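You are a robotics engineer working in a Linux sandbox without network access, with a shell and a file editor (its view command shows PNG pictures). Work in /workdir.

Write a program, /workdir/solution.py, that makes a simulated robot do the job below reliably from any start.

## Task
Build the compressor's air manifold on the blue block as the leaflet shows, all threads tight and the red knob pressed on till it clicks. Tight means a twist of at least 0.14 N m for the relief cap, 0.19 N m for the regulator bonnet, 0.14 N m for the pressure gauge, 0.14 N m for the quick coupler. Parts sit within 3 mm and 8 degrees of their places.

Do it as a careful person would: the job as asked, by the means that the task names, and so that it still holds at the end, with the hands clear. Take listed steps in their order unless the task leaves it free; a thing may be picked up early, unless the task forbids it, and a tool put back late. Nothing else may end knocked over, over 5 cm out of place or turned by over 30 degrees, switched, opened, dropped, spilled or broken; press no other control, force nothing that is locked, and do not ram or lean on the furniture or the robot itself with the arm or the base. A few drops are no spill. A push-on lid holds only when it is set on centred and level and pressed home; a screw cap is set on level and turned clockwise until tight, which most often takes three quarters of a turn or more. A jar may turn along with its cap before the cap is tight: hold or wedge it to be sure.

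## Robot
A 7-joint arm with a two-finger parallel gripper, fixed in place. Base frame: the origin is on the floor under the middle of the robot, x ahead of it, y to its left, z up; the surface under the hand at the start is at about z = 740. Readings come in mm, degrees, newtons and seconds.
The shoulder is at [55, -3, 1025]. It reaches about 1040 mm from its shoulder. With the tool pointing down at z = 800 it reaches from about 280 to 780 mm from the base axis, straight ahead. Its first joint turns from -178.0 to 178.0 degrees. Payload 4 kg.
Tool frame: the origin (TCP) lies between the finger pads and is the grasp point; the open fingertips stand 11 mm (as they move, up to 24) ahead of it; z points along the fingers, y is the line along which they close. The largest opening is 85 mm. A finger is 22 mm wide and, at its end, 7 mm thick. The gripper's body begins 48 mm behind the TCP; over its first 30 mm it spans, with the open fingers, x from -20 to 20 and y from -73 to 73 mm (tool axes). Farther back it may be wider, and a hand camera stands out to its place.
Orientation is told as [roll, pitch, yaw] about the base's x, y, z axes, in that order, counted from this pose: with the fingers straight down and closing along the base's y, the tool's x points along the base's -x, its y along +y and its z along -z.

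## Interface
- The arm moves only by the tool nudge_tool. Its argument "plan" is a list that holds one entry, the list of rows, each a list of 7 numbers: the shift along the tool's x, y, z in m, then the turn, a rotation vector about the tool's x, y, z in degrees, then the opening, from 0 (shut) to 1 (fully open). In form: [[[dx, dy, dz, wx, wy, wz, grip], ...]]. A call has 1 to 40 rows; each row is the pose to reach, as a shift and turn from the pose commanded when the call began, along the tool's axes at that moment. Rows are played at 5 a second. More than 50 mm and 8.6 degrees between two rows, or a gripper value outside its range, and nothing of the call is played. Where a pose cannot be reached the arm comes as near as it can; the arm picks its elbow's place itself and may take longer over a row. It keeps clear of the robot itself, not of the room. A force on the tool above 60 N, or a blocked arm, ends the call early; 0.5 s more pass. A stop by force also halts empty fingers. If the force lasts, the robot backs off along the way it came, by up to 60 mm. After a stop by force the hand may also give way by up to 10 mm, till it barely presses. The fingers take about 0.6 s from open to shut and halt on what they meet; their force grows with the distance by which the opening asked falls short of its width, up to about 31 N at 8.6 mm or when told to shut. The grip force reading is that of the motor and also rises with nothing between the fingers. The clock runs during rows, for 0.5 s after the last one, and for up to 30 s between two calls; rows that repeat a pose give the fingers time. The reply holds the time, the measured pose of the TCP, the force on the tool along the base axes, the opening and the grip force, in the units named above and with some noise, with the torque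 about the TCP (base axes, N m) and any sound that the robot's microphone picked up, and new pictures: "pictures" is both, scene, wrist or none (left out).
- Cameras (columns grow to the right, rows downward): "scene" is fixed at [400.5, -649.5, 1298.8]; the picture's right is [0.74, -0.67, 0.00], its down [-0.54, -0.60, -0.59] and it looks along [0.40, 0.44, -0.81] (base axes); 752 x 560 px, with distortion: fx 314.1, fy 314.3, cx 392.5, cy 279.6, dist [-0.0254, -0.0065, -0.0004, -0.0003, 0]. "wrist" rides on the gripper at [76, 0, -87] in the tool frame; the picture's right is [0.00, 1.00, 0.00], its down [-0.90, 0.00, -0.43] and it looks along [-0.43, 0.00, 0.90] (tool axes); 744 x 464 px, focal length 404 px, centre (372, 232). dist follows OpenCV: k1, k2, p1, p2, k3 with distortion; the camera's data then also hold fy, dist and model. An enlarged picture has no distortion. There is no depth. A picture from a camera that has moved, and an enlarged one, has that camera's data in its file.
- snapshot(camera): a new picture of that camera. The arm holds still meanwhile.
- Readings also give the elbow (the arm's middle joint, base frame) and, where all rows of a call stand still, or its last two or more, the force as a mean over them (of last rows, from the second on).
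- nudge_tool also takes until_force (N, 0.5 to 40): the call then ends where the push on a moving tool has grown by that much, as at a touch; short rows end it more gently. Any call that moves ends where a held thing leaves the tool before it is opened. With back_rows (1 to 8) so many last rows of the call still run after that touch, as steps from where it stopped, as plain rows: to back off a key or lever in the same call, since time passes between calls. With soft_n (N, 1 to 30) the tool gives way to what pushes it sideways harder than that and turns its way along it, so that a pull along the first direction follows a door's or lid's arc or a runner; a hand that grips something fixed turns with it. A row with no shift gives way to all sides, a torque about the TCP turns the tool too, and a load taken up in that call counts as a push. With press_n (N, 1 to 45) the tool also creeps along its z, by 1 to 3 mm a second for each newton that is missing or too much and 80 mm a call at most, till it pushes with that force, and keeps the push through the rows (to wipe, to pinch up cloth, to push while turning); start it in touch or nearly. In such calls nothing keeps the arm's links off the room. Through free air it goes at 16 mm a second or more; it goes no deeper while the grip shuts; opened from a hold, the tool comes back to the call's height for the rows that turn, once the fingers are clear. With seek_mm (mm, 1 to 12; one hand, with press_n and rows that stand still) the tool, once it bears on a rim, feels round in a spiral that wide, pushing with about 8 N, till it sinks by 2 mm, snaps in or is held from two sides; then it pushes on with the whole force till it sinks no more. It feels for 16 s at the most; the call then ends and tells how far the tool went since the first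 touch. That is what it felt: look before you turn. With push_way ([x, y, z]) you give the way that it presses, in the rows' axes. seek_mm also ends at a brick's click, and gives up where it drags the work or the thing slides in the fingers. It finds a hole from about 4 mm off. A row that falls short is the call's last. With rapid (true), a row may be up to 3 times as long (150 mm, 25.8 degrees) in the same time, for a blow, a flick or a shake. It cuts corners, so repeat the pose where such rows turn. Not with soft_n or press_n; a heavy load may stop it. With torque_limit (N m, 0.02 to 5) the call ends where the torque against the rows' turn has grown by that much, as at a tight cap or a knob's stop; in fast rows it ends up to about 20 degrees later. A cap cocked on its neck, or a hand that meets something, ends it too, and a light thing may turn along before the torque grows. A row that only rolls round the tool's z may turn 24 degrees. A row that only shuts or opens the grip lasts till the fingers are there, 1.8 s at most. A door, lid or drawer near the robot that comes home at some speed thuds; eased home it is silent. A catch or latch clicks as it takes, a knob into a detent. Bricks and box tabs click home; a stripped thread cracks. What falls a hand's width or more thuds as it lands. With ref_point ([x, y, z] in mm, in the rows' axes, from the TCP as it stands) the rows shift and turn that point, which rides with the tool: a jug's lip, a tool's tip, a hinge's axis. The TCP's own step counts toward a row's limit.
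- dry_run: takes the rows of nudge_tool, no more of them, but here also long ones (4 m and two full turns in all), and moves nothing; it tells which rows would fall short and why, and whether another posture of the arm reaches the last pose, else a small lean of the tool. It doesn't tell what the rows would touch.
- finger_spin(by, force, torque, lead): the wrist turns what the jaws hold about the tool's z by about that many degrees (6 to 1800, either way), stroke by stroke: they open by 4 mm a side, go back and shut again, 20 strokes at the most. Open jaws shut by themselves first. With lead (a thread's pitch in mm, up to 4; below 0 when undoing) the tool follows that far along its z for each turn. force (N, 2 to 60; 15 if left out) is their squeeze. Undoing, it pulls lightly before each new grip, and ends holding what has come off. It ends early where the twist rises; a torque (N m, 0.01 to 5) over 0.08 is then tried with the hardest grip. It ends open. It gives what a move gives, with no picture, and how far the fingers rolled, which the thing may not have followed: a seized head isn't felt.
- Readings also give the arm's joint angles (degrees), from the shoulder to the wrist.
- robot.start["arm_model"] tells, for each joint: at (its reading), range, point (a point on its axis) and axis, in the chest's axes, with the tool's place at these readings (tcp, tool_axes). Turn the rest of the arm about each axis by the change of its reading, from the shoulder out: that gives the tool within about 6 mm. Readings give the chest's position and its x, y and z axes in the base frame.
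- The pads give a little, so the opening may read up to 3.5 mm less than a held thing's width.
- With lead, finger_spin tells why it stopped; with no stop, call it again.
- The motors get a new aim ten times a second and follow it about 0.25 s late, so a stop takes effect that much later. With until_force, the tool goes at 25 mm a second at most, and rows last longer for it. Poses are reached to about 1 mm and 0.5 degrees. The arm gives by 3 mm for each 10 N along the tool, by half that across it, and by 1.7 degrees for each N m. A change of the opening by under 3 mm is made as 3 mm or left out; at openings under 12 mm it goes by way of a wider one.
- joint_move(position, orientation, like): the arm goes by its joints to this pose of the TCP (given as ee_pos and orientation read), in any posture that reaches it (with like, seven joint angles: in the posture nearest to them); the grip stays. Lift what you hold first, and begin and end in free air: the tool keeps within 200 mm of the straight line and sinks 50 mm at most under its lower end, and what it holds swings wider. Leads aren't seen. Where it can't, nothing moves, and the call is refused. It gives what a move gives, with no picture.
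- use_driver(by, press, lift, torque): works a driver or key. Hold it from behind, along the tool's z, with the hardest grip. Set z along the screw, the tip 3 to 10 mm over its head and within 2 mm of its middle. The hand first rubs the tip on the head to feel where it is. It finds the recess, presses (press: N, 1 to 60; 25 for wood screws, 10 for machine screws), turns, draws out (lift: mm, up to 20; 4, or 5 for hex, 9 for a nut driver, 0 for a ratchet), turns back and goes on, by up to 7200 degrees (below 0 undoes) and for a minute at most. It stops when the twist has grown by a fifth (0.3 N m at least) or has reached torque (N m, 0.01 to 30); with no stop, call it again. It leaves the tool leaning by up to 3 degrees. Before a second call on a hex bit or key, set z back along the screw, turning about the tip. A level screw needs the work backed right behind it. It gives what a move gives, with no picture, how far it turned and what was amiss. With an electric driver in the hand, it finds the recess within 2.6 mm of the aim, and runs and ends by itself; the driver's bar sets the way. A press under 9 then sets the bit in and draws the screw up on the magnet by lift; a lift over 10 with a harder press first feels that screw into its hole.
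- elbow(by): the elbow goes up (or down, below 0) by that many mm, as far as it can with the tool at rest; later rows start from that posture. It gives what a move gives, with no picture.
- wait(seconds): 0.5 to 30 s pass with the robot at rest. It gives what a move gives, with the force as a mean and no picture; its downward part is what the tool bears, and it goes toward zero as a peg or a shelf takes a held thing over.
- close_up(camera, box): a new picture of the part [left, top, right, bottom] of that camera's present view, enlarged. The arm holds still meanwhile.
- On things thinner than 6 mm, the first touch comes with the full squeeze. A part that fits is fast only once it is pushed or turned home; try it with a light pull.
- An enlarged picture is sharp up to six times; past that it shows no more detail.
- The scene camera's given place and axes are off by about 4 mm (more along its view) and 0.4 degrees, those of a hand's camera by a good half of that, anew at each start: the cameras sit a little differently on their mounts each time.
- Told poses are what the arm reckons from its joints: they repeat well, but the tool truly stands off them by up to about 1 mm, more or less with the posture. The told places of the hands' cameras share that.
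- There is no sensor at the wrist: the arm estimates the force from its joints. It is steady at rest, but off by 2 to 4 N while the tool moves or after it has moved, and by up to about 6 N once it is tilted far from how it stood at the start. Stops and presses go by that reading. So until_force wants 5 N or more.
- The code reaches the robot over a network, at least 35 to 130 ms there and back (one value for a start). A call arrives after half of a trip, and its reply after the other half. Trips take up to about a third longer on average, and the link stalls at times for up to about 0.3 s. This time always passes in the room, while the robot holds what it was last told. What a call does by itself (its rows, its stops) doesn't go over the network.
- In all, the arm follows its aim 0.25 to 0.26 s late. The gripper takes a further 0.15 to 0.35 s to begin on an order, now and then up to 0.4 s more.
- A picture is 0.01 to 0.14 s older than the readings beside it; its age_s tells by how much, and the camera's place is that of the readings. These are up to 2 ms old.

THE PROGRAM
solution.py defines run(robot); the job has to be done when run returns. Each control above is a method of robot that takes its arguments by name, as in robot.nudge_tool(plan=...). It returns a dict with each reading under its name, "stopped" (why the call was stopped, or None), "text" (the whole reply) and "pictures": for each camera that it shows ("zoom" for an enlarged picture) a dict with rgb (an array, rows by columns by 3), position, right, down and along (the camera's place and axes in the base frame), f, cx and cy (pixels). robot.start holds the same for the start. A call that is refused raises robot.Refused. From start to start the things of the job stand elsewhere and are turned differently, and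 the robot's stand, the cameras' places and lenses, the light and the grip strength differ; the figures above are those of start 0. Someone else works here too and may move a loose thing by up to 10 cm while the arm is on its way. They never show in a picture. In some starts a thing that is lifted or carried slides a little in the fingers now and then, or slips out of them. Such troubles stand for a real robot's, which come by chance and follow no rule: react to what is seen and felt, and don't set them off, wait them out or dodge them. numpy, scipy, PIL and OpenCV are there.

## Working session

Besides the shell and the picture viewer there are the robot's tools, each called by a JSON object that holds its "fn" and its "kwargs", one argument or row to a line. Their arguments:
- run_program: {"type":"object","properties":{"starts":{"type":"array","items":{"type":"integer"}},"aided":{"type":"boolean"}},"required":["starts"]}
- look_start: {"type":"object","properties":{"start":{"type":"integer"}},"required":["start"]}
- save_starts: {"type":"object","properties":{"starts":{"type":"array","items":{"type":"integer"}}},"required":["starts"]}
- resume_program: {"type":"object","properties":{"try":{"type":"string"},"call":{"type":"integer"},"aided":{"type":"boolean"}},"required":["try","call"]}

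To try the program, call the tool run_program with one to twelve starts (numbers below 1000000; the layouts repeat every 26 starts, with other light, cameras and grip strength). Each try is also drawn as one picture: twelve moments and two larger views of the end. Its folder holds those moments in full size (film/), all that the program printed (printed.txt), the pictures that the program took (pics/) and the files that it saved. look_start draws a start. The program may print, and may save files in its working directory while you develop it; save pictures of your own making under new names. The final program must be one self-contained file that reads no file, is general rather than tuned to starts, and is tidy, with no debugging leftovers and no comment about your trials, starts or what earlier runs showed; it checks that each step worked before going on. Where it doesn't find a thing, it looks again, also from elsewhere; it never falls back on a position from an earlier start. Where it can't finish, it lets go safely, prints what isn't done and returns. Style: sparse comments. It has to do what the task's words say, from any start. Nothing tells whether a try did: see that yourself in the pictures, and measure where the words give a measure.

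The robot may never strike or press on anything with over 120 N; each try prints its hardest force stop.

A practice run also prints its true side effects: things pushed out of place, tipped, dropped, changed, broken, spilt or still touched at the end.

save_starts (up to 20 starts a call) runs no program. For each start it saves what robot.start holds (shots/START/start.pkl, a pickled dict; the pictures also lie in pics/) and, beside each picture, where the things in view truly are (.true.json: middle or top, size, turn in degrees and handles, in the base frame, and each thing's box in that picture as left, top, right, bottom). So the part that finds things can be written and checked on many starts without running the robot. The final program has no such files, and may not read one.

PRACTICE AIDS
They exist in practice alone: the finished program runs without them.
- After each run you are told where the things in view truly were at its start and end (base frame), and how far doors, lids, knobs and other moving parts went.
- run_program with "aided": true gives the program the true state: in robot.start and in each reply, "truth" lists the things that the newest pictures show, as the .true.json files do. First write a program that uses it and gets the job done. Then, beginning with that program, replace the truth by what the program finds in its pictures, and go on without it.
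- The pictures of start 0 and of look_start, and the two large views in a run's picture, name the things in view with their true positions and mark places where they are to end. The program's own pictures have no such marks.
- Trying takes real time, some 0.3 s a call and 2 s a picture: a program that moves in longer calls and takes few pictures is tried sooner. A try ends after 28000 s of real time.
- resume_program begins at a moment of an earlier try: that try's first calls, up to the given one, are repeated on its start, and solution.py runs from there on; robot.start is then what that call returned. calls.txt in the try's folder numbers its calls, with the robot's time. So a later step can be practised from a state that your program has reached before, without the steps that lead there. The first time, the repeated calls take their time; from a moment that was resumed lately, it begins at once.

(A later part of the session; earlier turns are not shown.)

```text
fly 82.7 [-0.7  0.2  0.6] [ 0.  -0.2 -0.1] [ 55.9  43.1  65.9  99.3 -63.6  49.2  51.2] None
fly 85.7 [-0.6 -0.1  0.8] [-0.   0.1 -0.2] [ 26.9  65.4  65.1  37.1 -58.1 100.3 -26.4] None
fly 88.6 [-0.7 -0.4  0.4] [ 0.2 -0.  -0.2] [ 48.1  50.8  64.3  79.  -61.9  57.9  40.5] None
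fly 91.3 [-19.9   4.3   1.9] [  4.3   5.8 -12.7] [ 14.5  71.7  62.6   2.5 -65.3 103.4 -33.3] None
fly 94.6 [-1.1  0.6  0.2] [-0.1  0.2 -0.2] [ 63.7  43.4  62.6  98.  -63.1  47.2  50.3] None
fly 97.6 [-0.2  0.9  0.2] [ 0.1  0.1 -0.4] [ 34.5  66.7  62.7  32.5 -57.7 100.4 -29. ] None
fly 100.7 [-1.1  1.   0.3] [ 0.  -0.1 -0.3] [ 51.3  53.3  63.1  62.4 -58.   65.5  30.6] None
fly 103.4 [-1.1 -0.   0.1] [ 0.3  0.2 -0.3] [ 54.7  65.3  77.8  39.4 -49.7  81.6 -38.2] None
real 148.08878135681152

start 3: the program ran to its end; ended at 96 s after 71 calls; force stops 0; side effects: none; picture: runs/010_start3/film.png
truly, at the start (base frame, mm): relief poppet middle [677.0, -259.0, 753.0], turned -143.0 degrees; small spring middle [727.0, 6.0, 776.0], turned -157.0 degrees; valve pin middle [639.0, -24.0, 755.0], turned -178.0 degrees; regulator piston middle [566.0, 104.0, 756.0], turned 72.0 degrees; large spring middle [725.0, -130.0, 780.0], turned 180.0 degrees; relief cap middle [780.0, 103.0, 753.0], turned 79.0 degrees; regulator bonnet middle [744.0, -277.0, 763.0], turned -79.0 degrees; regulator knob middle [726.0, -561.0, 752.0], turned 121.0 degrees; pressure gauge middle [617.0, -448.0, 760.0], turned 87.0 degrees; quick coupler middle [688.0, -407.0, 752.0], turned -91.0 degrees; quick coupler middle [541.0, -526.0, 752.0], turned 165.0 degrees
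truly, at the end (base frame, mm): relief poppet middle [677.0, -259.0, 753.0], turned -143.0 degrees; small spring middle [727.0, 6.0, 776.0], turned -157.0 degrees; valve pin middle [639.0, -24.0, 755.0], turned -178.0 degrees; regulator piston middle [566.0, 104.0, 756.0], turned 72.0 degrees; large spring middle [725.0, -130.0, 780.0], turned 180.0 degrees; relief cap middle [780.0, 103.0, 753.0], turned 79.0 degrees; regulator bonnet middle [744.0, -277.0, 763.0], turned -79.0 degrees; regulator knob middle [726.0, -561.0, 752.0], turned 121.0 degrees; pressure gauge middle [617.0, -448.0, 760.0], turned 87.0 degrees; quick coupler middle [688.0, -407.0, 752.0], turned -91.0 degrees; quick coupler middle [541.0, -526.0, 752.0], turned 165.0 degrees; manifold leaflet middle [902.0, -198.0, 873.0], turned -91.0 degrees
 [-0.2 -0.2  0.1] [-49.3  59.  -54.7  47.5  34.6  89.2  92.3] None
fly 28.1 [ 0.4 -0.4  0.1] [-0.  0. -0.] [-25.   55.9 -33.2  44.4  27.3  90.2   2.4] None
fly 31.7 [ 0.7 -0.3 -0. ] [-0.   0.3  0.1] [  -3.3   38.7   -6.2   77.1   31.7   68.4 -104.6] None
fly 34.3 [-0.1 -0.3  0.7] [0.  0.2 0.2] [-38.2  69.1 -18.7  11.7  10.4 106.5 -47.4] None
block [ 605.17 -231.91  777.19] 89.97 [ 2.8  -1.58  4.18  0.34 -0.04  0.01] 0.7717206132879046
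fly 37.3 [-50.6 100.2 -25.5] [ -0.2 -18.   23.2] [-38.2  71.3  -1.8   1.8  -1.4  99.4 -25. ] None
fly 38.6 [-70.   84.3 -23.6] [ 12.1 -18.8 -23.6] [-37.6  70.9  -0.2   2.3  -1.3  98.2 -26.9] None
fly 41.3 [ 0.1  0.2 -0.5] [ 0.4  0.1 -0.1] [-50.5  41.2  -4.5  77.7   4.   36.1  -1.9] None
fly 44.1 [-3.5 19.4  0.5] [  4.7   5.8 -12.7] [-51.3  72.7   4.1   5.4  -7.5  97.9 -33.6] None
fly 47.0 [-0.5  0.1  0.4] [-0.2 -0.2 -0.2] [-40.7  40.9  -3.2  76.2   3.5  38.1  -1.8] None
fly 49.7 [-8.2 20.3  1.1] [  4.1   6.6 -13.7] [-42.3  73.4   5.9   2.3  -8.5 100.1 -33. ] None
fly 52.5 [0.5 0.2 0.9] [0.1 0.2 0. ] [-33.6  42.6  -0.8  62.7   0.4  49.5   0.3] None
fly 55.1 [0.1 0.2 0.7] [ 0.2 -0.3 -0.1] [-16.   54.7  21.6  39.4   2.8  73.3 -56.3] None
fly 58.1 [ 0.2 -0.1  1. ] [0.1 0.2 0.1] [-23.1  40.6  -1.7  64.4   1.3  49.8  -0.4] None
fly 60.7 [ 0.  -0.1  1.3] [0.1 0.1 0.3] [ -4.5  52.4  20.9  42.2   4.3  72.8 -57.2] None
fly 63.4 [0.3 0.2 0.7] [0.2 0.2 0.1] [-25.4  35.9  -3.7  87.7   3.5  31.3  -2.1] None
fly 66.3 [-3.2  3.9  0.5] [ 1.3  1.2 -2.4] [-27.5  73.9   7.    2.3 -10.7 105.6 -43.2] None
fly 69.6 [-0.2 -0.3  0.4] [ 0.1 -0.  -0.3] [-13.7  35.   -3.7  83.6   3.1  36.5  -1.4] None
fly 72.6 [-8.7  6.7  0. ] [ 2.4  2.8 -5.9] [-15.5  71.5   7.3   2.9 -10.9 105.5 -40.1] None
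fly 76.0 [-0.6 -0.5 -0.1] [ 0.   0.  -0.2] [ -4.7  25.9  -2.7 105.8   2.3  23.3  -1.2] None
fly 78.8 [ 0.  -0.7 -0.3] [-0.2  0.2 -0.4] [ -4.3  51.3   9.3  52.2 -10.4  80.8 -39.3] None
fly 81.6 [-0.2 -0.1 -0.8] [-0.  -0.1 -0.2] [-0.9 34.1 -1.9 86.3  1.7 34.8 -0.6] None
fly 84.6 [-5.7  2.6  0.5] [ 1.3  2.  -3.5] [ -3.9  72.   10.8   2.2 -13.9 107.  -42.3] None
fly 87.8 [-0.7  0.8 -0.5] [ 0.2 -0.  -0.2] [ 9.2 39.4  2.5 68.7 -2.8 46.9  2.4] None
fly 90.4 [-0.5  0.5  0.1] [0.2 0.  0.3] [ 28.6  51.   26.   48.2   0.4  68.9 -56.2] None
fly 93.2 [-0.5 -0.2 -0.2] [ 0.1  0.3 -0.2] [ 9.800e+00  1.910e+01 -1.800e+00  1.173e+02  8.000e-01  1.830e+01
  1.000e-01] None
fly 96.1 [-0.4  0.1 -0.6] [0.3 0.  0.1] [ 10.7  41.8  10.5  71.3 -11.   71.2 -36.9] None
real 143.26677250862122

start 4: the program ran to its end; ended at 97 s after 71 calls; force stops 0; side effects: none; picture: runs/010_start4/film.png
truly, at the start (base frame, mm): relief poppet middle [794.0, 69.0, 746.0], turned 147.0 degrees; small spring middle [735.0, 118.0, 776.0], turned -170.0 degrees; valve pin middle [669.0, 207.0, 755.0], turned -64.0 degrees; regulator piston middle [489.0, 193.0, 756.0], turned 92.0 degrees; large spring middle [725.0, 23.0, 780.0], turned -160.0 degrees; relief cap middle [664.0, 10.0, 753.0], turned -14.0 degrees; regulator bonnet middle [539.0, -436.0, 763.0], turned 59.0 degrees; regulator knob middle [823.0, -460.0, 752.0], turned -83.0 degrees; pressure gauge middle [784.0, -213.0, 761.0], turned -69.0 degrees; quick coupler middle [764.0, -145.0, 753.0], turned 18.0 degrees; quick coupler middle [600.0, -474.0, 752.0], turned 131.0 degrees
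truly, at the end (base frame, mm): relief poppet middle [794.0, 69.0, 746.0], turned 147.0 degrees; small spring middle [735.0, 118.0, 776.0], turned -170.0 degrees; valve pin middle [669.0, 207.0, 755.0], turned -64.0 degrees; regulator piston middle [489.0, 193.0, 756.0], turned 92.0 degrees; large spring middle [725.0, 23.0, 780.0], turned -160.0 degrees; relief cap middle [664.0, 10.0, 753.0], turned -14.0 degrees; regulator bonnet middle [539.0, -436.0, 763.0], turned 59.0 degrees; regulator knob middle [823.0, -460.0, 752.0], turned -83.0 degrees; pressure gauge middle [784.0, -213.0, 761.0], turned -69.0 degrees; quick coupler middle [764.0, -145.0, 753.0], turned 18.0 degrees; quick coupler middle [600.0, -474.0, 752.0], turned 131.0 degrees; manifold leaflet middle [908.0, -121.0, 873.0], turned -92.0 degrees
  32. ] None
fly 24.2 [-0.6  0.3  0.2] [ 0.   0.2 -0.3] [-45.5  52.4 -50.5  61.9  28.   79.7  83.8] None
fly 27.5 [0.2 0.7 0.1] [ 0.1  0.1 -0.1] [-15.7  52.1 -26.   51.2  20.1  85.3  -4.5] None
fly 31.2 [-0.1  1.   0.4] [0.  0.  0.1] [  12.2   39.7    4.    75.6   23.5   70.5 -108.2] None
fly 33.4 [-0.   0.4 -0.3] [ 0.1 -0.2 -0.1] [-33.6  54.6 -10.9  44.2   0.7  87.7 -53.3] None
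block [ 605.59 -132.55  777.38] 89.98 [-1.99 -1.54 -4.66 -0.14 -0.09 -0.21] 0.8102783725910064
fly 36.6 [0.9 0.9 0.5] [-0.1 -0.1 -0.1] [-49.9  43.1 -16.   75.5  17.9  38.7 -11.9] None
fly 39.3 [-6.  21.6  0.7] [  4.6   6.7 -14. ] [-45.1  73.9  -8.9   3.4   5.8  98.2 -33.1] None
fly 42.6 [-146.3  -41.7  -45.9] [ -3.  -13.5  33.1] [-40.7  73.2   5.7   1.5  -8.7  94.3 -23.4] None
fly 44.0 [-157.7  -50.7  -44.1] [ 11.2 -15.8 -14. ] [-39.4  73.    6.9   1.5  -8.5  93.5 -25.3] None
fly 46.8 [-0.   0.5  0.8] [-0.2  0.3  0.3] [-41.2  32.4   2.   92.   -2.6  30.3   2.4] None
fly 49.9 [ 0.1 -0.7  0.1] [0.  0.2 0.2] [-46.   68.2  12.5  13.7 -15.1 101.9 -43.5] None
fly 53.4 [ 0.5 -0.2  1. ] [-0.1  0.1  0.2] [-16.4  43.2   0.4  59.7  -0.6  52.    0.7] None
fly 56.1 [-0.1 -0.2  0.2] [0.  0.1 0.4] [  0.1  56.   22.2  35.1   2.4  76.2 -56.4] None
fly 58.9 [ 0.4 -0.2  1. ] [-0.2  0.2  0. ] [-12.2  38.3  -0.7  70.6   0.6  45.9   0.1] None
fly 61.6 [ 0.3 -0.1  1.3] [0.2 0.  0.2] [  8.3  49.4  23.   50.9   3.4  67.6 -57.3] None
fly 64.7 [ 0.6 -0.5  0.5] [-0.2  0.  -0. ] [ -2.7  28.9  -4.9 100.8   5.5  25.4  -4.1] None
fly 67.5 [ 1.  -1.   0.1] [0.  0.1 0.2] [ -2.5  55.9   6.2  42.7  -8.5  85.3 -41.8] None
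fly 70.4 [ 0.5 -0.7  0.5] [-0.2 -0.   0.1] [-0.8 33.6 -4.1 86.1  4.  35.3 -2.6] None
fly 73.7 [-5.3  1.5  0.1] [ 1.6  1.7 -3.7] [ -2.7  70.7   5.1   4.7  -8.6 105.7 -41.9] None
fly 76.7 [ 1.   0.9 -0.1] [-0.3 -0.2  0.1] [ 4.3 41.6 -2.3 65.8  2.6 47.8 -1.4] None
fly 79.3 [0.7 1.  0.5] [-0.1  0.   0.3] [ 23.2  53.   20.6  44.2   4.7  70.7 -58. ] None
fly 82.2 [0.9 0.6 0.7] [-0.2  0.1  0.3] [ 7.4 36.3 -4.1 82.1  4.5 36.7 -3.3] None
fly 85.2 [-11.4   4.2   0.1] [ 2.7  3.8 -7.4] [  6.   71.9  13.5   2.4 -16.5 104.5 -38.8] None
fly 88.9 [-0.7  1.2  0.8] [-0.1  0.1  0.1] [ 24.7  14.1   0.7 124.8  -1.3  16.    1.5] None
fly 91.8 [-0.6  0.1  0.2] [ 0.  -0.1  0.2] [ 24.9  36.3  12.7  82.1 -11.8  66.7 -34.9] None
fly 94.4 [-0.2  0.4  0.2] [-0.1 -0.3  0.2] [19.9 32.8  1.9 92.8 -2.5 29.8  2.2] None
fly 97.3 [-0.2  0.5  0.3] [ 0.  -0.1  0. ] [ 15.8  65.9  13.7  20.4 -15.9  97.9 -42.4] None
real 141.41437673568726

start 5: the program ran to its end; ended at 103 s after 71 calls; force stops 0; side effects: none; picture: runs/010_start5/film.png
truly, at the start (base frame, mm): relief poppet middle [672.0, 432.0, 753.0], turned 82.0 degrees; small spring middle [712.0, 277.0, 776.0], turned 176.0 degrees; valve pin middle [546.0, 111.0, 755.0], turned 108.0 degrees; regulator piston middle [555.0, 237.0, 756.0], turned 27.0 degrees; large spring middle [731.0, 194.0, 780.0], turned -177.0 degrees; relief cap middle [572.0, 393.0, 753.0], turned -88.0 degrees; regulator bonnet middle [666.0, -82.0, 763.0], turned 73.0 degrees; regulator knob middle [450.0, 72.0, 752.0], turned -79.0 degrees; pressure gauge middle [740.0, 38.0, 760.0], turned -104.0 degrees; quick coupler middle [541.0, -274.0, 752.0], turned 106.0 degrees; quick coupler middle [787.0, -224.0, 752.0], turned 81.0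 degrees
truly, at the end (base frame, mm): relief poppet middle [672.0, 432.0, 753.0], turned 82.0 degrees; small spring middle [712.0, 277.0, 776.0], turned 176.0 degrees; valve pin middle [546.0, 111.0, 755.0], turned 108.0 degrees; regulator piston middle [555.0, 237.0, 756.0], turned 27.0 degrees; large spring middle [731.0, 194.0, 780.0], turned -177.0 degrees; relief cap middle [572.0, 393.0, 753.0], turned -88.0 degrees; regulator bonnet middle [666.0, -82.0, 763.0], turned 73.0 degrees; regulator knob middle [450.0, 72.0, 752.0], turned -79.0 degrees; pressure gauge middle [740.0, 38.0, 760.0], turned -104.0 degrees; quick coupler middle [541.0, -274.0, 752.0], turned 106.0 degrees; quick coupler middle [787.0, -224.0, 752.0], turned 81.0 degrees; manifold leaflet middle [900.0, 101.0, 873.0], turned -93.0 degrees
.2 -0.1] [ 26.4  39.   29.9  75.9 -30.3  69.5  88.4] None
fly 28.0 [-0.1 -0.3 -0.3] [ 0.2 -0.1 -0.2] [ 18.   54.2  49.1  54.1 -36.4  89.9  20.1] None
fly 31.7 [-0.2  0.8  0.3] [ 0.1 -0.1  0.1] [ 49.3  61.9  81.6  73.7 -37.5  81.2 -69.4] None
fly 33.7 [ 0.1  0.1 -0. ] [0.1 0.  0. ] [ 31.3  52.2  64.2  72.9 -53.9  87.8 -50.1] None
block [604.07  67.98 776.79] 89.96 [ 0.61 -0.14 -2.68 -0.01 -0.1   0.01] 0.7896216216216216
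fly 37.6 [ 0.8  0.1 -0.7] [-0.3 -0.2 -0.1] [  4.2  28.9  47.4 111.8 -49.3  30.5  44.8] None
fly 40.5 [ 0.  -0.1 -0.3] [-0.1 -0.   0. ] [-12.5  55.5  56.9  62.  -45.7  87.2 -18.7] None
fly 44.3 [-0.  -0.7 -0.2] [-0.1 -0.2 -0.1] [  2.9  49.9  48.4  60.  -45.   60.2  24. ] None
fly 46.9 [-0.2 -0.4 -0.5] [-0.   0.1  0. ] [  8.2  63.8  66.8  34.7 -39.6  80.9 -43.2] None
fly 50.0 [-0.5 -0.2  0.1] [-0.1  0.2  0.1] [ 20.7  33.1  43.2 100.4 -44.5  35.4  37.8] None
fly 53.0 [ 0.1 -0.4 -0.5] [-0.2 -0.   0.2] [  0.7  61.4  50.9  39.3 -45.3  95.6 -28.9] None
fly 56.1 [ 0.2  0.  -0. ] [-0.  -0.1  0. ] [ 27.3  41.5  42.5  85.5 -44.5  42.7  33.2] None
fly 59.4 [-8.9  3.5 -0.2] [ 2.   2.7 -5. ] [ 1.00e-01  7.32e+01  6.18e+01  2.20e+00 -6.46e+01  1.06e+02 -4.05e+01] None
fly 63.5 [-0.8 -0.1 -0.1] [0.1 0.  0.3] [ 73.9  13.3  76.4 138.5 -54.8  21.5  59. ] None
fly 66.5 [-0.4 -0.8  0. ] [ 0.1 -0.1  0.1] [ 45.7  47.   76.   99.4 -47.6  78.4   2.6] None
fly 70.1 [ 0.3 -0.2 -0.1] [0.2 0.  0.1] [ 60.6  28.2  66.5 121.7 -61.6  35.   59.7] None
fly 72.9 [ 0.4 -0.1 -0.7] [-0.  -0.1 -0.1] [ 38.3  54.2  69.1  76.6 -50.7  86.7  -8. ] None
fly 75.8 [0.2 0.4 0.3] [0.1 0.1 0.1] [ 47.2  48.5  61.6  80.3 -58.8  55.6  39.2] None
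fly 78.7 [-17.2   3.7   0.7] [  4.1   5.1 -10.9] [ 13.4  71.5  60.5   2.3 -63.4 104.5 -35. ] None
fly 82.1 [-0.4  1.6  0.8] [-0.2  0.1 -0. ] [ 68.3  33.   62.2 112.8 -59.9  38.1  54.2] None
fly 85.0 [-0.2  0.7  0.2] [-0.2  0.2  0.1] [ 45.9  58.2  66.8  63.1 -52.5  91.2 -14.6] None
fly 87.8 [-0.1  0.5  0.4] [-0.  -0.2  0.3] [ 52.7  49.5  60.3  77.9 -58.2  56.1  37.6] None
fly 90.8 [-20.3   2.4   1.2] [  4.5   6.2 -12.4] [ 20.9  71.9  71.8   2.4 -74.3 103.3 -33.8] None
fly 94.1 [-1.1  0.   0.7] [ 0.2 -0.1 -0.3] [ 77.5  53.   76.   94.5 -73.5  60.   53.7] None
fly 97.1 [-1.1  0.2  0. ] [-0.   0.1 -0.2] [ 42.1  70.6  70.1  21.4 -67.4 105.2 -34. ] None
fly 100.0 [-1.3  0.9  0.9] [-0.1 -0.2  0. ] [ 63.7  57.3  74.6  63.8 -67.8  71.2  33.9] None
fly 102.6 [-0.8 -0.1 -0.1] [ 0.   0.1 -0.1] [ 65.3  67.8  87.1  40.8 -58.2  84.5 -35.8] None
real 141.7381043434143

start 6: the program ran to its end; ended at 105 s after 71 calls; force stops 0; side effects: none; picture: runs/010_start6/film.png
truly, at the start (base frame, mm): relief poppet middle [764.0, 220.0, 753.0], turned 75.0 degrees; small spring middle [728.0, 135.0, 776.0], turned 168.0 degrees; valve pin middle [695.0, 182.0, 755.0], turned 17.0 degrees; regulator piston middle [678.0, -60.0, 756.0], turned -140.0 degrees; large spring middle [725.0, 20.0, 780.0], turned 179.0 degrees; relief cap middle [576.0, 168.0, 753.0], turned -156.0 degrees; regulator bonnet middle [666.0, -289.0, 763.0], turned 88.0 degrees; regulator knob middle [600.0, -404.0, 752.0], turned 102.0 degrees; pressure gauge middle [659.0, 75.0, 760.0], turned -84.0 degrees; quick coupler middle [771.0, -59.0, 752.0], turned -6.0 degrees; quick coupler middle [771.0, -425.0, 752.0], turned 55.0 degrees
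truly, at the end (base frame, mm): relief poppet middle [764.0, 220.0, 753.0], turned 75.0 degrees; small spring middle [728.0, 135.0, 776.0], turned 168.0 degrees; valve pin middle [695.0, 182.0, 755.0], turned 17.0 degrees; regulator piston middle [678.0, -60.0, 756.0], turned -140.0 degrees; large spring middle [725.0, 20.0, 780.0], turned 179.0 degrees; relief cap middle [576.0, 168.0, 753.0], turned -156.0 degrees; regulator bonnet middle [666.0, -289.0, 763.0], turned 88.0 degrees; regulator knob middle [600.0, -404.0, 752.0], turned 102.0 degrees; pressure gauge middle [659.0, 75.0, 760.0], turned -84.0 degrees; quick coupler middle [771.0, -59.0, 752.0], turned -6.0 degrees; quick coupler middle [771.0, -425.0, 752.0], turned 55.0 degrees; manifold leaflet middle [914.0, -111.0, 873.0], turned -93.0 degrees
[-0.2  0.4  0.1] [-0.2  0.1 -0.2] [-47.2  55.7 -66.9  68.   40.4  80.9  68.5] None
fly 29.2 [-0.2  0.6  0.3] [-0.1 -0.2 -0. ] [-15.8  54.9 -41.7  50.8  31.9  88.6 -16.5] None
fly 33.0 [0.7 0.4 0.5] [ 0.1 -0.2 -0. ] [   7.5   42.7  -14.7   70.7   33.8   79.2 -120.4] None
fly 35.3 [ 0.2  0.3 -0.3] [ 0.1 -0.1 -0.1] [-37.5  52.2 -30.4  53.8  14.5  83.  -66.6] None
block [603.56 -81.93 777.16] 89.96 [ 0.16 -0.45  2.88  0.31 -0.13  0.02] 0.7203014184397163
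fly 38.9 [ 0.1 -0.1  0.1] [-0.  -0.1  0.1] [-38.3  60.1 -31.6  31.8  30.8  67.5  -8.9] None
fly 41.2 [-10.8  -4.6  -1.2] [  9.1  -2.  -20.4] [-25.5  71.7 -21.3   1.2  33.5  87.7 -31.5] None
fly 44.2 [-0.9  0.1  0.1] [ 0.  -0.  -0.1] [-52.6  39.4 -26.1  86.   29.6  35.1 -21.9] None
fly 47.3 [-2.7  6.   0.7] [ 1.8  1.7 -4. ] [-41.8  74.4 -15.7   2.3  11.7 104.5 -42.2] None
fly 50.6 [ 0.5  0.9 -0.9] [-0.  -0.1  0. ] [-38.2  37.5 -20.8  85.7  22.7  35.3 -16.8] None
fly 53.7 [-3.1  5.5  0. ] [ 1.6  1.8 -3.8] [-30.3  73.5 -11.6   2.2   7.8 105.4 -42.4] None
fly 57.5 [-1.4 -0.  -0.9] [-0.2 -0.3 -0.3] [-16.8  31.6 -16.6  97.2  19.3  28.7 -15.6] None
fly 60.5 [-1.7  0.3 -1.9] [-0.1  0.1 -0.2] [-13.   59.5  -8.2  35.4   3.6  88.9 -46.5] None
fly 63.6 [-1.   0.7 -0.9] [-0.1 -0.1 -0.3] [-13.5  42.4 -15.8  77.1  18.   37.7 -12.1] None
fly 66.7 [-17.2  11.9   0.8] [  4.1   6.1 -12.8] [ -8.7  73.9  -9.    3.1   5.9  99.1 -34.3] None
fly 69.8 [-0.9  0.7 -0.8] [ 0.2 -0.1 -0.1] [ -6.1  34.2 -12.1  86.1  11.6  35.7  -8.3] None
fly 73.2 [-6.2  2.5 -0.5] [ 1.5  1.5 -3.6] [ -3.2  70.9  -1.8   4.7  -1.9 105.7 -42.4] None
fly 76.6 [-0.5  0.3 -0. ] [ 0.  -0.1 -0.1] [ -0.9  28.7 -11.3 100.3  12.2  26.9 -10. ] None
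fly 79.7 [ 0.  -0.3 -0.9] [-0.1 -0.1  0. ] [  1.5  55.8  -0.5  41.8  -3.   86.2 -44.1] None
fly 82.7 [-0.3  1.  -0. ] [-0.1 -0.3  0.1] [  5.2  36.4 -10.4  82.4  11.   37.3  -8.1] None
fly 85.8 [-11.2   4.4  -0.6] [ 2.3  3.4 -7.1] [  7.2  72.2  -1.8   2.4  -1.3 104.8 -39.3] None
fly 89.3 [-0.2 -0.   1.3] [0.2 0.2 0.2] [  9.   22.7 -11.3 112.5  12.   20.4 -10.5] None
fly 92.4 [-0.4 -0.5  0.7] [ 0.4 -0.2  0.2] [ 11.4  45.6  -0.7  63.9  -3.5  74.  -42.7] None
fly 95.4 [ 0.3 -0.6  0.5] [-0.   0.   0.3] [ 9.9 35.2 -9.4 89.  10.6 31.5 -8.3] None
fly 98.7 [-1.8 -0.6  0. ] [ 0.6  0.4 -0.5] [ 10.9  74.    2.2   2.   -6.  106.9 -45.2] None
fly 101.9 [-3.4 -0.8  0.7] [ 0.2  0.5 -0.2] [14.4 40.4 -5.3 67.1  4.4 47.2 -2.1] None
fly 104.7 [-3.8 -0.6  0.6] [0.6 0.3 0.2] [ 34.7  51.1  18.2  46.6   7.1  69.2 -59.1] None
real 144.66819143295288

start 7: the program ran to its end; ended at 101 s after 71 calls; force stops 0; side effects: none; picture: runs/010_start7/film.png
truly, at the start (base frame, mm): relief poppet middle [543.0, -116.0, 753.0], turned -132.0 degrees; small spring middle [714.0, 97.0, 776.0], turned -180.0 degrees; valve pin middle [656.0, 169.0, 755.0], turned 180.0 degrees; regulator piston middle [453.0, -110.0, 756.0], turned -16.0 degrees; large spring middle [729.0, -49.0, 780.0], turned -169.0 degrees; relief cap middle [860.0, 67.0, 753.0], turned -123.0 degrees; regulator bonnet middle [741.0, -198.0, 763.0], turned 70.0 degrees; regulator knob middle [664.0, -409.0, 752.0], turned -55.0 degrees; pressure gauge middle [711.0, -140.0, 760.0], turned 45.0 degrees; quick coupler middle [684.0, -546.0, 752.0], turned 25.0 degrees; quick coupler middle [651.0, -222.0, 752.0], turned -105.0 degrees
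truly, at the end (base frame, mm): relief poppet middle [543.0, -116.0, 753.0], turned -132.0 degrees; small spring middle [714.0, 97.0, 776.0], turned -180.0 degrees; valve pin middle [656.0, 169.0, 755.0], turned 180.0 degrees; regulator piston middle [453.0, -110.0, 756.0], turned -16.0 degrees; large spring middle [729.0, -49.0, 780.0], turned -169.0 degrees; relief cap middle [860.0, 67.0, 753.0], turned -123.0 degrees; regulator bonnet middle [741.0, -198.0, 763.0], turned 70.0 degrees; regulator knob middle [664.0, -409.0, 752.0], turned -55.0 degrees; pressure gauge middle [711.0, -140.0, 760.0], turned 45.0 degrees; quick coupler middle [684.0, -546.0, 752.0], turned 25.0 degrees; quick coupler middle [651.0, -222.0, 752.0], turned -105.0 degrees; manifold leaflet middle [906.0, -199.0, 873.0], turned -91.0 degrees
-0.1] [-48.6  60.4 -19.5  19.    0.8  82.7  41.4] None
fly 24.7 [0.2 0.5 0.1] [ 0.2 -0.1 -0.1] [-41.7  50.7 -33.   55.4  15.3  81.1  96.4] None
fly 28.0 [0.3 1.  0.2] [-0.1  0.1  0. ] [-13.6  51.   -9.3  49.3   8.   85.    6.4] None
fly 31.7 [0.8 0.3 0.1] [ 0.1  0.1 -0.2] [ 17.2  39.7  21.8  77.6  12.5  65.3 -95.2] None
fly 34.0 [ 0.   0.1 -0.7] [0.1 0.  0.1] [-32.   59.2   5.4  33.2 -11.7  94.8 -45.3] None
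block [ 604.2  -182.84  776.83] 90.06 [ 0.56 -0.42 -0.41  0.16 -0.27  0.07] 0.7171253822629969
fly 37.8 [ 0.4  0.4 -0.4] [-0.1  0.  -0.1] [-40.5  57.3   3.   32.8  -3.1  64.9   1.5] None
fly 41.2 [-11.7  -3.2  -1.5] [  9.2  -1.8 -20.4] [-35.4  70.7  15.4   2.   -3.   87.5 -31. ] None
fly 43.7 [0.5 0.7 1.3] [0.1 0.  0.1] [-33.3  39.8   2.1  67.8  -2.6  47.4   2.1] None
fly 46.4 [0.4 0.2 1.4] [ 0.2 -0.1 -0.2] [-14.1  51.5  25.6  47.2   0.5  69.5 -55.5] None
fly 49.5 [0.5 0.5 1.8] [-0.1 -0.1 -0. ] [-22.2  31.7  -2.1  95.4   2.2  28.   -1.2] None
fly 52.4 [0.2 0.1 1. ] [0.  0.  0.1] [-23.8  62.    8.8  29.4 -11.1  92.5 -42.1] None
fly 55.3 [0.6 0.8 2.2] [0.1 0.1 0. ] [-17.2  39.7  -1.3  77.6   0.8  37.6   0. ] None
fly 57.9 [-13.8  14.7   3. ] [  4.5   5.7 -12.8] [-20.1  72.8   5.9   2.7  -9.3 100.7 -33.6] None
fly 60.9 [0.6 0.3 0.3] [0.1 0.2 0. ] [-13.7  35.   -2.1  87.9   1.6  32.   -0.6] None
fly 64.0 [-3.3  2.9  0.1] [ 0.9  1.4 -2.2] [-16.6  72.9   9.4   3.3 -12.6 105.7 -43.2] None
fly 67.5 [-0.3  0.6 -0.2] [0.2 0.1 0.3] [-15.1  17.4  -1.3 120.8  -0.5  16.7   1.2] None
fly 70.5 [ 0.1  0.  -0.7] [ 0.  -0.1  0.1] [-13.6  39.8  11.7  76.1 -11.5  69.  -35.7] None
fly 73.4 [-0.4  1.  -0. ] [ 0.2 -0.  -0. ] [-17.4   7.1  -1.1 134.6  -3.   13.3   4.4] None
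fly 76.3 [ 0.6  0.4 -0.3] [-0.   0.1 -0. ] [-15.   29.1  12.3  95.4 -10.4  60.3 -33.5] None
fly 79.3 [0.1 0.2 0.4] [ 0.2 -0.1  0.1] [-5.8 34.2 -1.9 85.   1.  35.9  0. ] None
fly 82.6 [-6.8  3.9  0. ] [ 2.2  2.2 -5. ] [ -8.7  70.9   7.5   4.2 -11.2 105.4 -40.6] None
fly 85.5 [-0.1  1.1 -0.4] [-0.2 -0.2 -0. ] [ 5.2 51.8  1.1 44.1 -1.  59.3  0.8] None
fly 88.3 [-2.2 -1.7 -1.3] [ 2.2 -0.6 -5.1] [ 14.2  70.7  19.2   2.4   0.4  91.7 -49.4] None
fly 91.5 [-0.5 -0.5  0.9] [ 0.2 -0.  -0.1] [ 6.2 33.2 -2.7 87.7  1.7 34.2 -0.3] None
fly 94.7 [-4.6  0.8 -0.2] [ 0.9  1.2 -2.3] [  3.7  72.2   8.6   2.1 -12.1 107.8 -43.2] None
fly 98.0 [-0.9 -0.3  0.9] [0.3 0.1 0.1] [13.8 30.1 -2.1 98.1  0.8 26.8  0.3] None
fly 100.9 [-0.4 -0.2  0.3] [ 0.2 -0.1 -0.1] [ 13.   58.9   9.4  36.  -11.6  89.3 -40.9] None
real 145.36849880218506

start 8: the program ran to its end; ended at 100 s after 71 calls; force stops 0; side effects: none; picture: runs/010_start8/film.png
truly, at the start (base frame, mm): relief poppet middle [534.0, -128.0, 753.0], turned -85.0 degrees; small spring middle [720.0, 144.0, 776.0], turned 153.0 degrees; valve pin middle [768.0, 11.0, 755.0], turned -154.0 degrees; regulator piston middle [612.0, 252.0, 756.0], turned 51.0 degrees; large spring middle [718.0, 15.0, 780.0], turned -179.0 degrees; relief cap middle [559.0, 34.0, 753.0], turned 5.0 degrees; regulator bonnet middle [732.0, -135.0, 763.0], turned -20.0 degrees; regulator knob middle [793.0, -368.0, 752.0], turned -87.0 degrees; pressure gauge middle [692.0, -498.0, 760.0], turned 21.0 degrees; quick coupler middle [559.0, -72.0, 752.0], turned 88.0 degrees; quick coupler middle [678.0, -275.0, 752.0], turned -111.0 degrees
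truly, at the end (base frame, mm): relief poppet middle [534.0, -128.0, 753.0], turned -85.0 degrees; small spring middle [720.0, 144.0, 776.0], turned 153.0 degrees; valve pin middle [768.0, 11.0, 755.0], turned -154.0 degrees; regulator piston middle [612.0, 252.0, 756.0], turned 51.0 degrees; large spring middle [718.0, 15.0, 780.0], turned -179.0 degrees; relief cap middle [559.0, 34.0, 753.0], turned 5.0 degrees; regulator bonnet middle [732.0, -135.0, 763.0], turned -20.0 degrees; regulator knob middle [793.0, -368.0, 752.0], turned -87.0 degrees; pressure gauge middle [692.0, -498.0, 760.0], turned 21.0 degrees; quick coupler middle [559.0, -72.0, 752.0], turned 88.0 degrees; quick coupler middle [678.0, -275.0, 752.0], turned -111.0 degrees; manifold leaflet middle [904.0, -113.0, 873.0], turned -87.0 degrees
 23.8 [-0.5  0.4 -0.4] [0.2 0.  0. ] [-47.3  55.9 -59.8  60.5  36.   83.3  79.3] None
fly 27.0 [-0.3  0.5 -0.1] [ 0.1 -0.1  0. ] [-18.4  54.3 -35.3  49.4  27.4  87.9  -7.8] None
fly 30.6 [ 0.1 -0.2  0.1] [-0.   0.   0.1] [   5.7   40.4   -7.5   74.2   30.6   73.6 -112.7] None
fly 33.5 [ 0.6  1.2 -0.5] [ 0.  -0.   0.1] [-36.2  56.1 -20.9  42.3   8.9  89.1 -57.4] None
block [ 605.23 -133.64  777.88] 90.05 [-1.45  1.14  0.35 -0.25  0.07 -0.1 ] 0.7231862847585198
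fly 37.4 [ 0.   0.2 -0.5] [ 0.1 -0.3  0. ] [-46.7  54.5 -26.9  41.4  25.5  63.   -9.5] None
fly 40.6 [-4.1  0.8 -2.2] [ 2.7 -0.5 -5.1] [-29.5  70.7  -7.5   2.1  26.5  91.5 -49.7] None
fly 43.4 [-1.1 -0.7  0.1] [-0.4  0.  -0.1] [-32.8  56.7 -21.9  36.9  21.5  63.6  -7.2] None
fly 45.6 [-8.5 -5.2 -0.6] [  6.7  -1.7 -15.3] [-20.2  70.9  -8.8   2.3  23.5  88.6 -37.7] None
fly 48.3 [-0.7  0.6  0.2] [0.2 0.1 0.1] [-37.5  38.8 -22.   85.8  24.8  34.2 -18.4] None
fly 51.3 [-4.4  6.5  0.1] [ 1.8  1.8 -4.3] [-28.9  74.4 -12.1   2.2   8.3 104.4 -41.9] None
fly 54.7 [-0.1 -0.   0.4] [0.1 0.  0. ] [-23.8  39.  -20.8  82.7  22.4  36.7 -16.1] None
fly 57.5 [-8.4  6.9 -0.3] [ 2.7  3.2 -6.9] [-16.   73.6 -12.2   1.9   8.5 103.7 -39.6] None
fly 60.9 [-0.3  1.2  0.7] [-0.2  0.1 -0.1] [-30.4  17.9 -18.7 121.3  20.6  17.5 -19.1] None
fly 63.7 [-0.1  0.1  0.5] [-0.1 -0.1  0.2] [-27.8  39.7 -11.   76.7   3.7  67.8 -47.2] None
fly 66.7 [-0.4  1.   0.8] [-0.1 -0.1 -0.1] [-23.6  19.6 -19.4 118.9  22.2  18.8 -20.5] None
fly 69.5 [-0.5  0.6  0.4] [-0.2 -0.1  0.1] [-20.9  41.5 -11.9  73.4   4.6  69.5 -47.9] None
fly 72.7 [ 0.2  0.5 -0.2] [-0.4 -0.3 -0.1] [-10.8  42.5 -21.4  77.5  24.2  39.  -16.9] None
fly 75.2 [-16.2   9.8   1.4] [  4.1   5.5 -11.5] [ -3.1  74.3 -14.6   1.9  11.3 100.6 -35.5] None
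fly 78.0 [-0.9 -0.2 -0.3] [-0.3 -0.2 -0.1] [-11.7  34.6 -21.   87.3  21.6  36.5 -16.3] None
fly 81.3 [-3.9  0.6 -0.8] [ 0.7  1.1 -2. ] [ -4.   71.3 -10.5   4.2   6.8 106.8 -44.2] None
fly 84.7 [-0.5  0.4  1.4] [ 0.   0.2 -0.1] [-11.7  18.9 -19.2 119.7  21.1  18.2 -19.5] None
fly 87.6 [0.5 0.1 0.8] [-0.2 -0.1  0.2] [ -8.7  40.9 -11.5  74.2   4.2  69.2 -47.8] None
fly 90.6 [-0.2  0.7  0.2] [-0.1 -0.4 -0.1] [ -0.3  37.  -21.2  83.4  21.9  38.2 -15.9] None
fly 93.7 [-9.9  3.2 -0.2] [ 2.   2.6 -5.5] [  7.7  72.3  -8.9   2.4   5.4 105.6 -41. ] None
fly 96.9 [0.2 0.2 0.7] [0.2 0.4 0. ] [ 11.8  30.1 -18.1 100.2  20.6  26.8 -17.3] None
fly 99.8 [0.8 0.3 0.2] [0.  0.  0.2] [ 16.6  56.9  -8.2  40.6   3.3  86.3 -47.1] None
real 151.40985298156738

start 9: the program ran to its end; ended at 101 s after 71 calls; force stops 0; side effects: none; picture: runs/010_start9/film.png
truly, at the start (base frame, mm): relief poppet middle [654.0, 40.0, 753.0], turned 167.0 degrees; small spring middle [732.0, 202.0, 776.0], turned -176.0 degrees; valve pin middle [717.0, -28.0, 755.0], turned -153.0 degrees; regulator piston middle [559.0, 204.0, 756.0], turned 108.0 degrees; large spring middle [725.0, 95.0, 780.0], turned -169.0 degrees; relief cap middle [675.0, 240.0, 753.0], turned -56.0 degrees; regulator bonnet middle [520.0, -253.0, 763.0], turned -171.0 degrees; regulator knob middle [762.0, -90.0, 752.0], turned -63.0 degrees; pressure gauge middle [659.0, -405.0, 760.0], turned 126.0 degrees; quick coupler middle [775.0, -311.0, 753.0], turned 31.0 degrees; quick coupler middle [599.0, -397.0, 752.0], turned -83.0 degrees; manifold leaflet middle [917.0, -91.0, 873.0], turned -91.0 degrees
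truly, at the end (base frame, mm): relief poppet middle [654.0, 40.0, 753.0], turned 167.0 degrees; small spring middle [732.0, 202.0, 776.0], turned -176.0 degrees; valve pin middle [717.0, -28.0, 755.0], turned -153.0 degrees; regulator piston middle [559.0, 204.0, 756.0], turned 108.0 degrees; large spring middle [725.0, 95.0, 780.0], turned -169.0 degrees; relief cap middle [675.0, 240.0, 753.0], turned -56.0 degrees; regulator bonnet middle [520.0, -253.0, 763.0], turned -171.0 degrees; regulator knob middle [762.0, -90.0, 752.0], turned -63.0 degrees; pressure gauge middle [659.0, -405.0, 760.0], turned 126.0 degrees; quick coupler middle [775.0, -311.0, 753.0], turned 31.0 degrees; quick coupler middle [599.0, -397.0, 752.0], turned -83.0 degrees; manifold leaflet middle [917.0, -91.0, 873.0], turned -91.0 degrees
  0.6 -0.2] [ 0.2 -0.1  0.1] [-26.3  40.2 -21.5  72.2   4.   69.7  88. ] None
fly 27.8 [-0.6  0.4 -0.9] [-0.2  0.  -0.1] [ 4.5 48.6  2.5 53.6 -2.  82.9 -2.4] None
fly 31.4 [-0.6 -0.2  0. ] [-0.   0.3  0. ] [  37.3   45.5   34.5   70.2    1.    74.8 -100.8] None
fly 33.7 [ 0.  -0.2 -0.2] [ 0.2  0.2 -0.2] [-13.6  46.2  17.5  61.2 -20.8  80.6 -48.8] None
block [603.72 -32.23 777.88] 90.01 [ 0.78 -1.54 -0.8   0.06  0.08 -0.32] 0.7813221406086044
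fly 36.9 [-0.1  0.2 -0. ] [ 0.1 -0.3 -0.2] [-29.6  41.9   8.8  74.3 -10.   39.7   7.4] None
fly 39.6 [-10.3  22.    0.9] [  5.1   7.3 -15.1] [-37.   73.   26.4   2.7 -29.2  99.2 -31.5] None
fly 42.4 [0.  0.3 0.7] [-0.2  0.1 -0.2] [-21.   37.1  25.2  88.5 -28.3  34.4  22.6] None
fly 45.8 [-2.   4.6  0.6] [ 1.   1.4 -2.6] [-39.7  73.3  43.9   3.7 -46.7 105.9 -42.2] None
fly 49.0 [-0.3  0.7  0.4] [ 0.2 -0.1 -0.2] [ -8.3  50.6  39.8  53.8 -37.8  60.3  18.9] None
fly 51.7 [-0.6  0.2  0.1] [ 0.   0.3 -0.1] [ -4.2  65.1  56.3  23.2 -31.1  84.2 -48.7] None
fly 54.5 [-0.9 -0.3  0.6] [ 0.3  0.2 -0.1] [ -4.1  20.7  33.  116.1 -33.9  24.3  33. ] None
fly 57.3 [-0.2 -0.7 -0.4] [-0.2 -0.1 -0.2] [-13.6  48.1  45.5  68.5 -34.9  80.9 -21.2] None
fly 60.6 [-0.2  0.1  0.6] [-0.1 -0.   0. ] [  8.   42.1  28.   79.7 -31.1  39.5  22.8] None
fly 63.4 [-15.   11.1   1.3] [  3.9   5.2 -11.2] [-10.5  73.8  36.6   2.  -39.5 101.6 -34.9] None
fly 66.4 [-0.5  0.5 -0.2] [ 0.1  0.3 -0.1] [ 15.   36.   28.4  91.3 -32.6  34.1  26.8] None
fly 69.7 [-1.   0.4 -1.1] [ 0.1  0.3 -0.1] [ -6.4  73.4  38.6   3.  -41.6 107.6 -44.7] None
fly 73.2 [-0.7  0.  -0.3] [-0.   0.3  0.1] [ 23.3  29.2  28.4 104.1 -33.3  27.7  29.9] None
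fly 76.2 [-0.2  0.3 -1.3] [ 0.1  0.3 -0.1] [ 12.2  56.9  40.2  48.1 -35.3  87.7 -28.7] None
fly 79.1 [-0.  -0.5 -0. ] [-0.   0.1  0. ] [ 26.2  36.2  30.6  85.9 -30.9  39.7  24. ] None
fly 82.5 [-8.3  2.9 -0.9] [ 1.8  2.4 -4.9] [  4.5  71.5  41.4   2.2 -44.3 107.4 -40.6] None
fly 85.7 [0.3 0.6 1.3] [0.1 0.1 0.2] [ 35.6  40.8  34.5  79.3 -35.2  43.8  25.2] None
fly 88.3 [-16.9   3.5   1.2] [  4.1   5.5 -11.6] [ 13.6  71.7  41.4   2.3 -44.3 103.2 -34.3] None
fly 91.8 [-0.8  0.8  0.9] [ 0.1  0.1 -0. ] [ 47.1  23.3  33.5 114.1 -36.6  24.8  34.8] None
fly 94.7 [-0.9  0.5  0.4] [ 0.  -0.2  0.1] [ 37.1  50.5  46.7  65.5 -37.   82.3 -21.4] None
fly 97.5 [-0.8  1.4  1.3] [ 0.2 -0.2  0.2] [ 42.   37.5  34.1  90.3 -37.8  36.9  30. ] None
fly 101.2 [-2.   0.4  0. ] [0.5 0.1 0.2] [ 17.6  73.7  56.4   2.4 -59.8 108.1 -45.1] None
real 137.5033242702484

start 11: the program ran to its end; ended at 102 s after 71 calls; force stops 0; side effects: none; picture: runs/010_start11/film.png
truly, at the start (base frame, mm): relief poppet middle [797.0, 361.0, 753.0], turned 138.0 degrees; small spring middle [728.0, 267.0, 776.0], turned 157.0 degrees; valve pin middle [714.0, 63.0, 755.0], turned -39.0 degrees; regulator piston middle [505.0, 30.0, 756.0], turned 92.0 degrees; large spring middle [725.0, 170.0, 780.0], turned 180.0 degrees; relief cap middle [666.0, 380.0, 753.0], turned -174.0 degrees; regulator bonnet middle [845.0, -236.0, 763.0], turned -47.0 degrees; regulator knob middle [607.0, -179.0, 752.0], turned -9.0 degrees; pressure gauge middle [627.0, -227.0, 760.0], turned -12.0 degrees; quick coupler middle [768.0, -99.0, 752.0], turned 123.0 degrees; quick coupler middle [563.0, -60.0, 754.0], turned -95.0 degrees; long slat middle [525.0, -445.0, 751.0], turned -90.0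 degrees; long slat middle [581.0, -445.0, 751.0], turned -90.0 degrees
truly, at the end (base frame, mm): relief poppet middle [797.0, 361.0, 753.0], turned 138.0 degrees; small spring middle [728.0, 267.0, 776.0], turned 157.0 degrees; valve pin middle [714.0, 63.0, 755.0], turned -39.0 degrees; regulator piston middle [505.0, 30.0, 756.0], turned 92.0 degrees; large spring middle [725.0, 170.0, 780.0], turned 180.0 degrees; relief cap middle [666.0, 380.0, 753.0], turned -174.0 degrees; regulator bonnet middle [845.0, -236.0, 763.0], turned -47.0 degrees; regulator knob middle [607.0, -179.0, 752.0], turned -9.0 degrees; pressure gauge middle [627.0, -227.0, 760.0], turned -12.0 degrees; quick coupler middle [768.0, -99.0, 752.0], turned 123.0 degrees; quick coupler middle [563.0, -60.0, 754.0], turned -95.0 degrees; manifold leaflet middle [919.0, 88.0, 873.0], turned -91.0 degrees
  50.6 -62.6  75.6  36.1  73.3  54.9] None
fly 28.4 [-0.4  0.3 -0.6] [0.2 0.  0. ] [  0.4  55.2 -35.4  47.5  26.2  88.2 -25.8] None
fly 32.2 [-0.1 -0.1 -1. ] [-0.  0.  0.] [  25.8   49.3   -6.9   56.7   26.5   88.3 -125.2] None
fly 35.1 [ 0.5  1.3 -0.6] [-0.   0.2 -0.2] [-23.7  44.4 -24.   67.8   7.4  73.3 -76.6] None
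block [604.2   67.55 777.81] 89.96 [ 0.37 -2.26 -1.01 -0.32  0.08  0.21] 0.8271894310675474
fly 39.5 [-0.1  0.6  0.3] [-0.2 -0.1 -0.1] [-24.5  57.7 -30.   34.5  29.1  66.8  -9.1] None
fly 41.5 [-7.8 -6.8 -1. ] [  8.1  -2.1 -18. ] [-11.1  70.2 -18.1   2.3  31.1  88.8 -34.5] None
fly 44.6 [-0.5  1.4 -0. ] [-0.3  0.4  0.3] [-37.4  30.8 -23.1  99.3  26.8  28.7 -22.8] None
fly 47.6 [-0.6  0.7 -0.3] [0.1 0.2 0.3] [-31.7  57.6 -15.2  39.4   9.1  87.2 -49.4] None
fly 50.5 [ 0.   0.7 -0.2] [-0.4  0.3  0. ] [-34.5  27.9 -23.  106.4  28.8  24.6 -25.4] None
fly 53.5 [-0.1  0.8 -0.6] [0.1 0.  0.4] [-30.2  51.9 -16.2  53.3   9.1  79.3 -50.4] None
fly 56.6 [ 0.5  0.2 -0. ] [-0.2 -0.1 -0.1] [-21.7  44.3 -25.7  76.2  29.1  40.  -19.8] None
fly 59.3 [-15.9  12.8   0.3] [  4.4   6.3 -12.4] [-12.2  74.  -19.2   3.6  15.9  98.4 -35. ] None
fly 62.9 [-0.6 -0.   0.6] [-0.2 -0.2  0.2] [-26.5  20.4 -24.8 118.1  27.4  20.2 -25.5] None
fly 65.8 [ 0.3 -0.1  1. ] [-0.2 -0.   0.2] [-22.6  42.5 -18.1  72.3   9.1  70.4 -51.2] None
fly 69.1 [-0.3  0.3  0.9] [-0.   0.  -0.2] [-23.1  13.9 -31.3 127.8  28.1  16.9 -26.7] None
fly 72.1 [-0.3 -0.1  0.3] [-0.1  0.1  0.1] [-17.2  35.5 -22.9  86.6  10.6  63.9 -52.9] None
fly 75.0 [0.3 0.1 0.3] [-0.  -0.2 -0.2] [-11.6  37.7 -27.7  89.1  31.2  34.6 -23.9] None
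fly 78.4 [-1.3 -0.6  0.1] [0.  0.2 0.1] [ 1.000e-01  7.420e+01 -1.890e+01  2.600e+00  1.510e+01  1.067e+02
 -4.620e+01] None
fly 81.9 [-0.1 -0.1  0.4] [ 0.1  0.1 -0.1] [  1.8  37.9 -21.2  81.1  21.4  39.2 -15.1] None
fly 84.9 [-13.    3.1   0.7] [ 3.2  3.9 -8.5] [  9.5  71.  -13.4   4.8   9.7 102.7 -38.6] None
fly 88.0 [-0.8  0.9  0.3] [-0.2  0.  -0.3] [ 10.8  39.4 -21.8  67.3  19.5  51.3 -11.8] None
fly 90.7 [-0.3  0.1  0.1] [ 0.   0.3 -0.2] [ 33.2  48.3   0.5  47.1  22.6  73.  -65.2] None
fly 93.7 [-0.4 -0.2 -1. ] [-0.3 -0.2  0.1] [ 21.1  56.7 -18.3  36.   18.2  64.1  -6.4] None
fly 96.3 [-2.5 -9.8 -1.1] [  6.8  -1.7 -15.4] [ 32.7  71.   -4.4   1.9  19.   88.9 -37.7] None
fly 99.0 [-0.2  0.3  0.1] [-0.2 -0.   0.1] [ 22.2  39.5 -18.8  70.9  17.9  47.  -11.7] None
fly 101.7 [-0.2  0.8 -0.4] [ 0.2  0.1 -0. ] [ 45.   48.1   4.2  51.6  19.9  68.4 -65.8] None
real 140.63082432746887

start 12: the program ran to its end; ended at 101 s after 71 calls; force stops 0; side effects: none; picture: runs/010_start12/film.png
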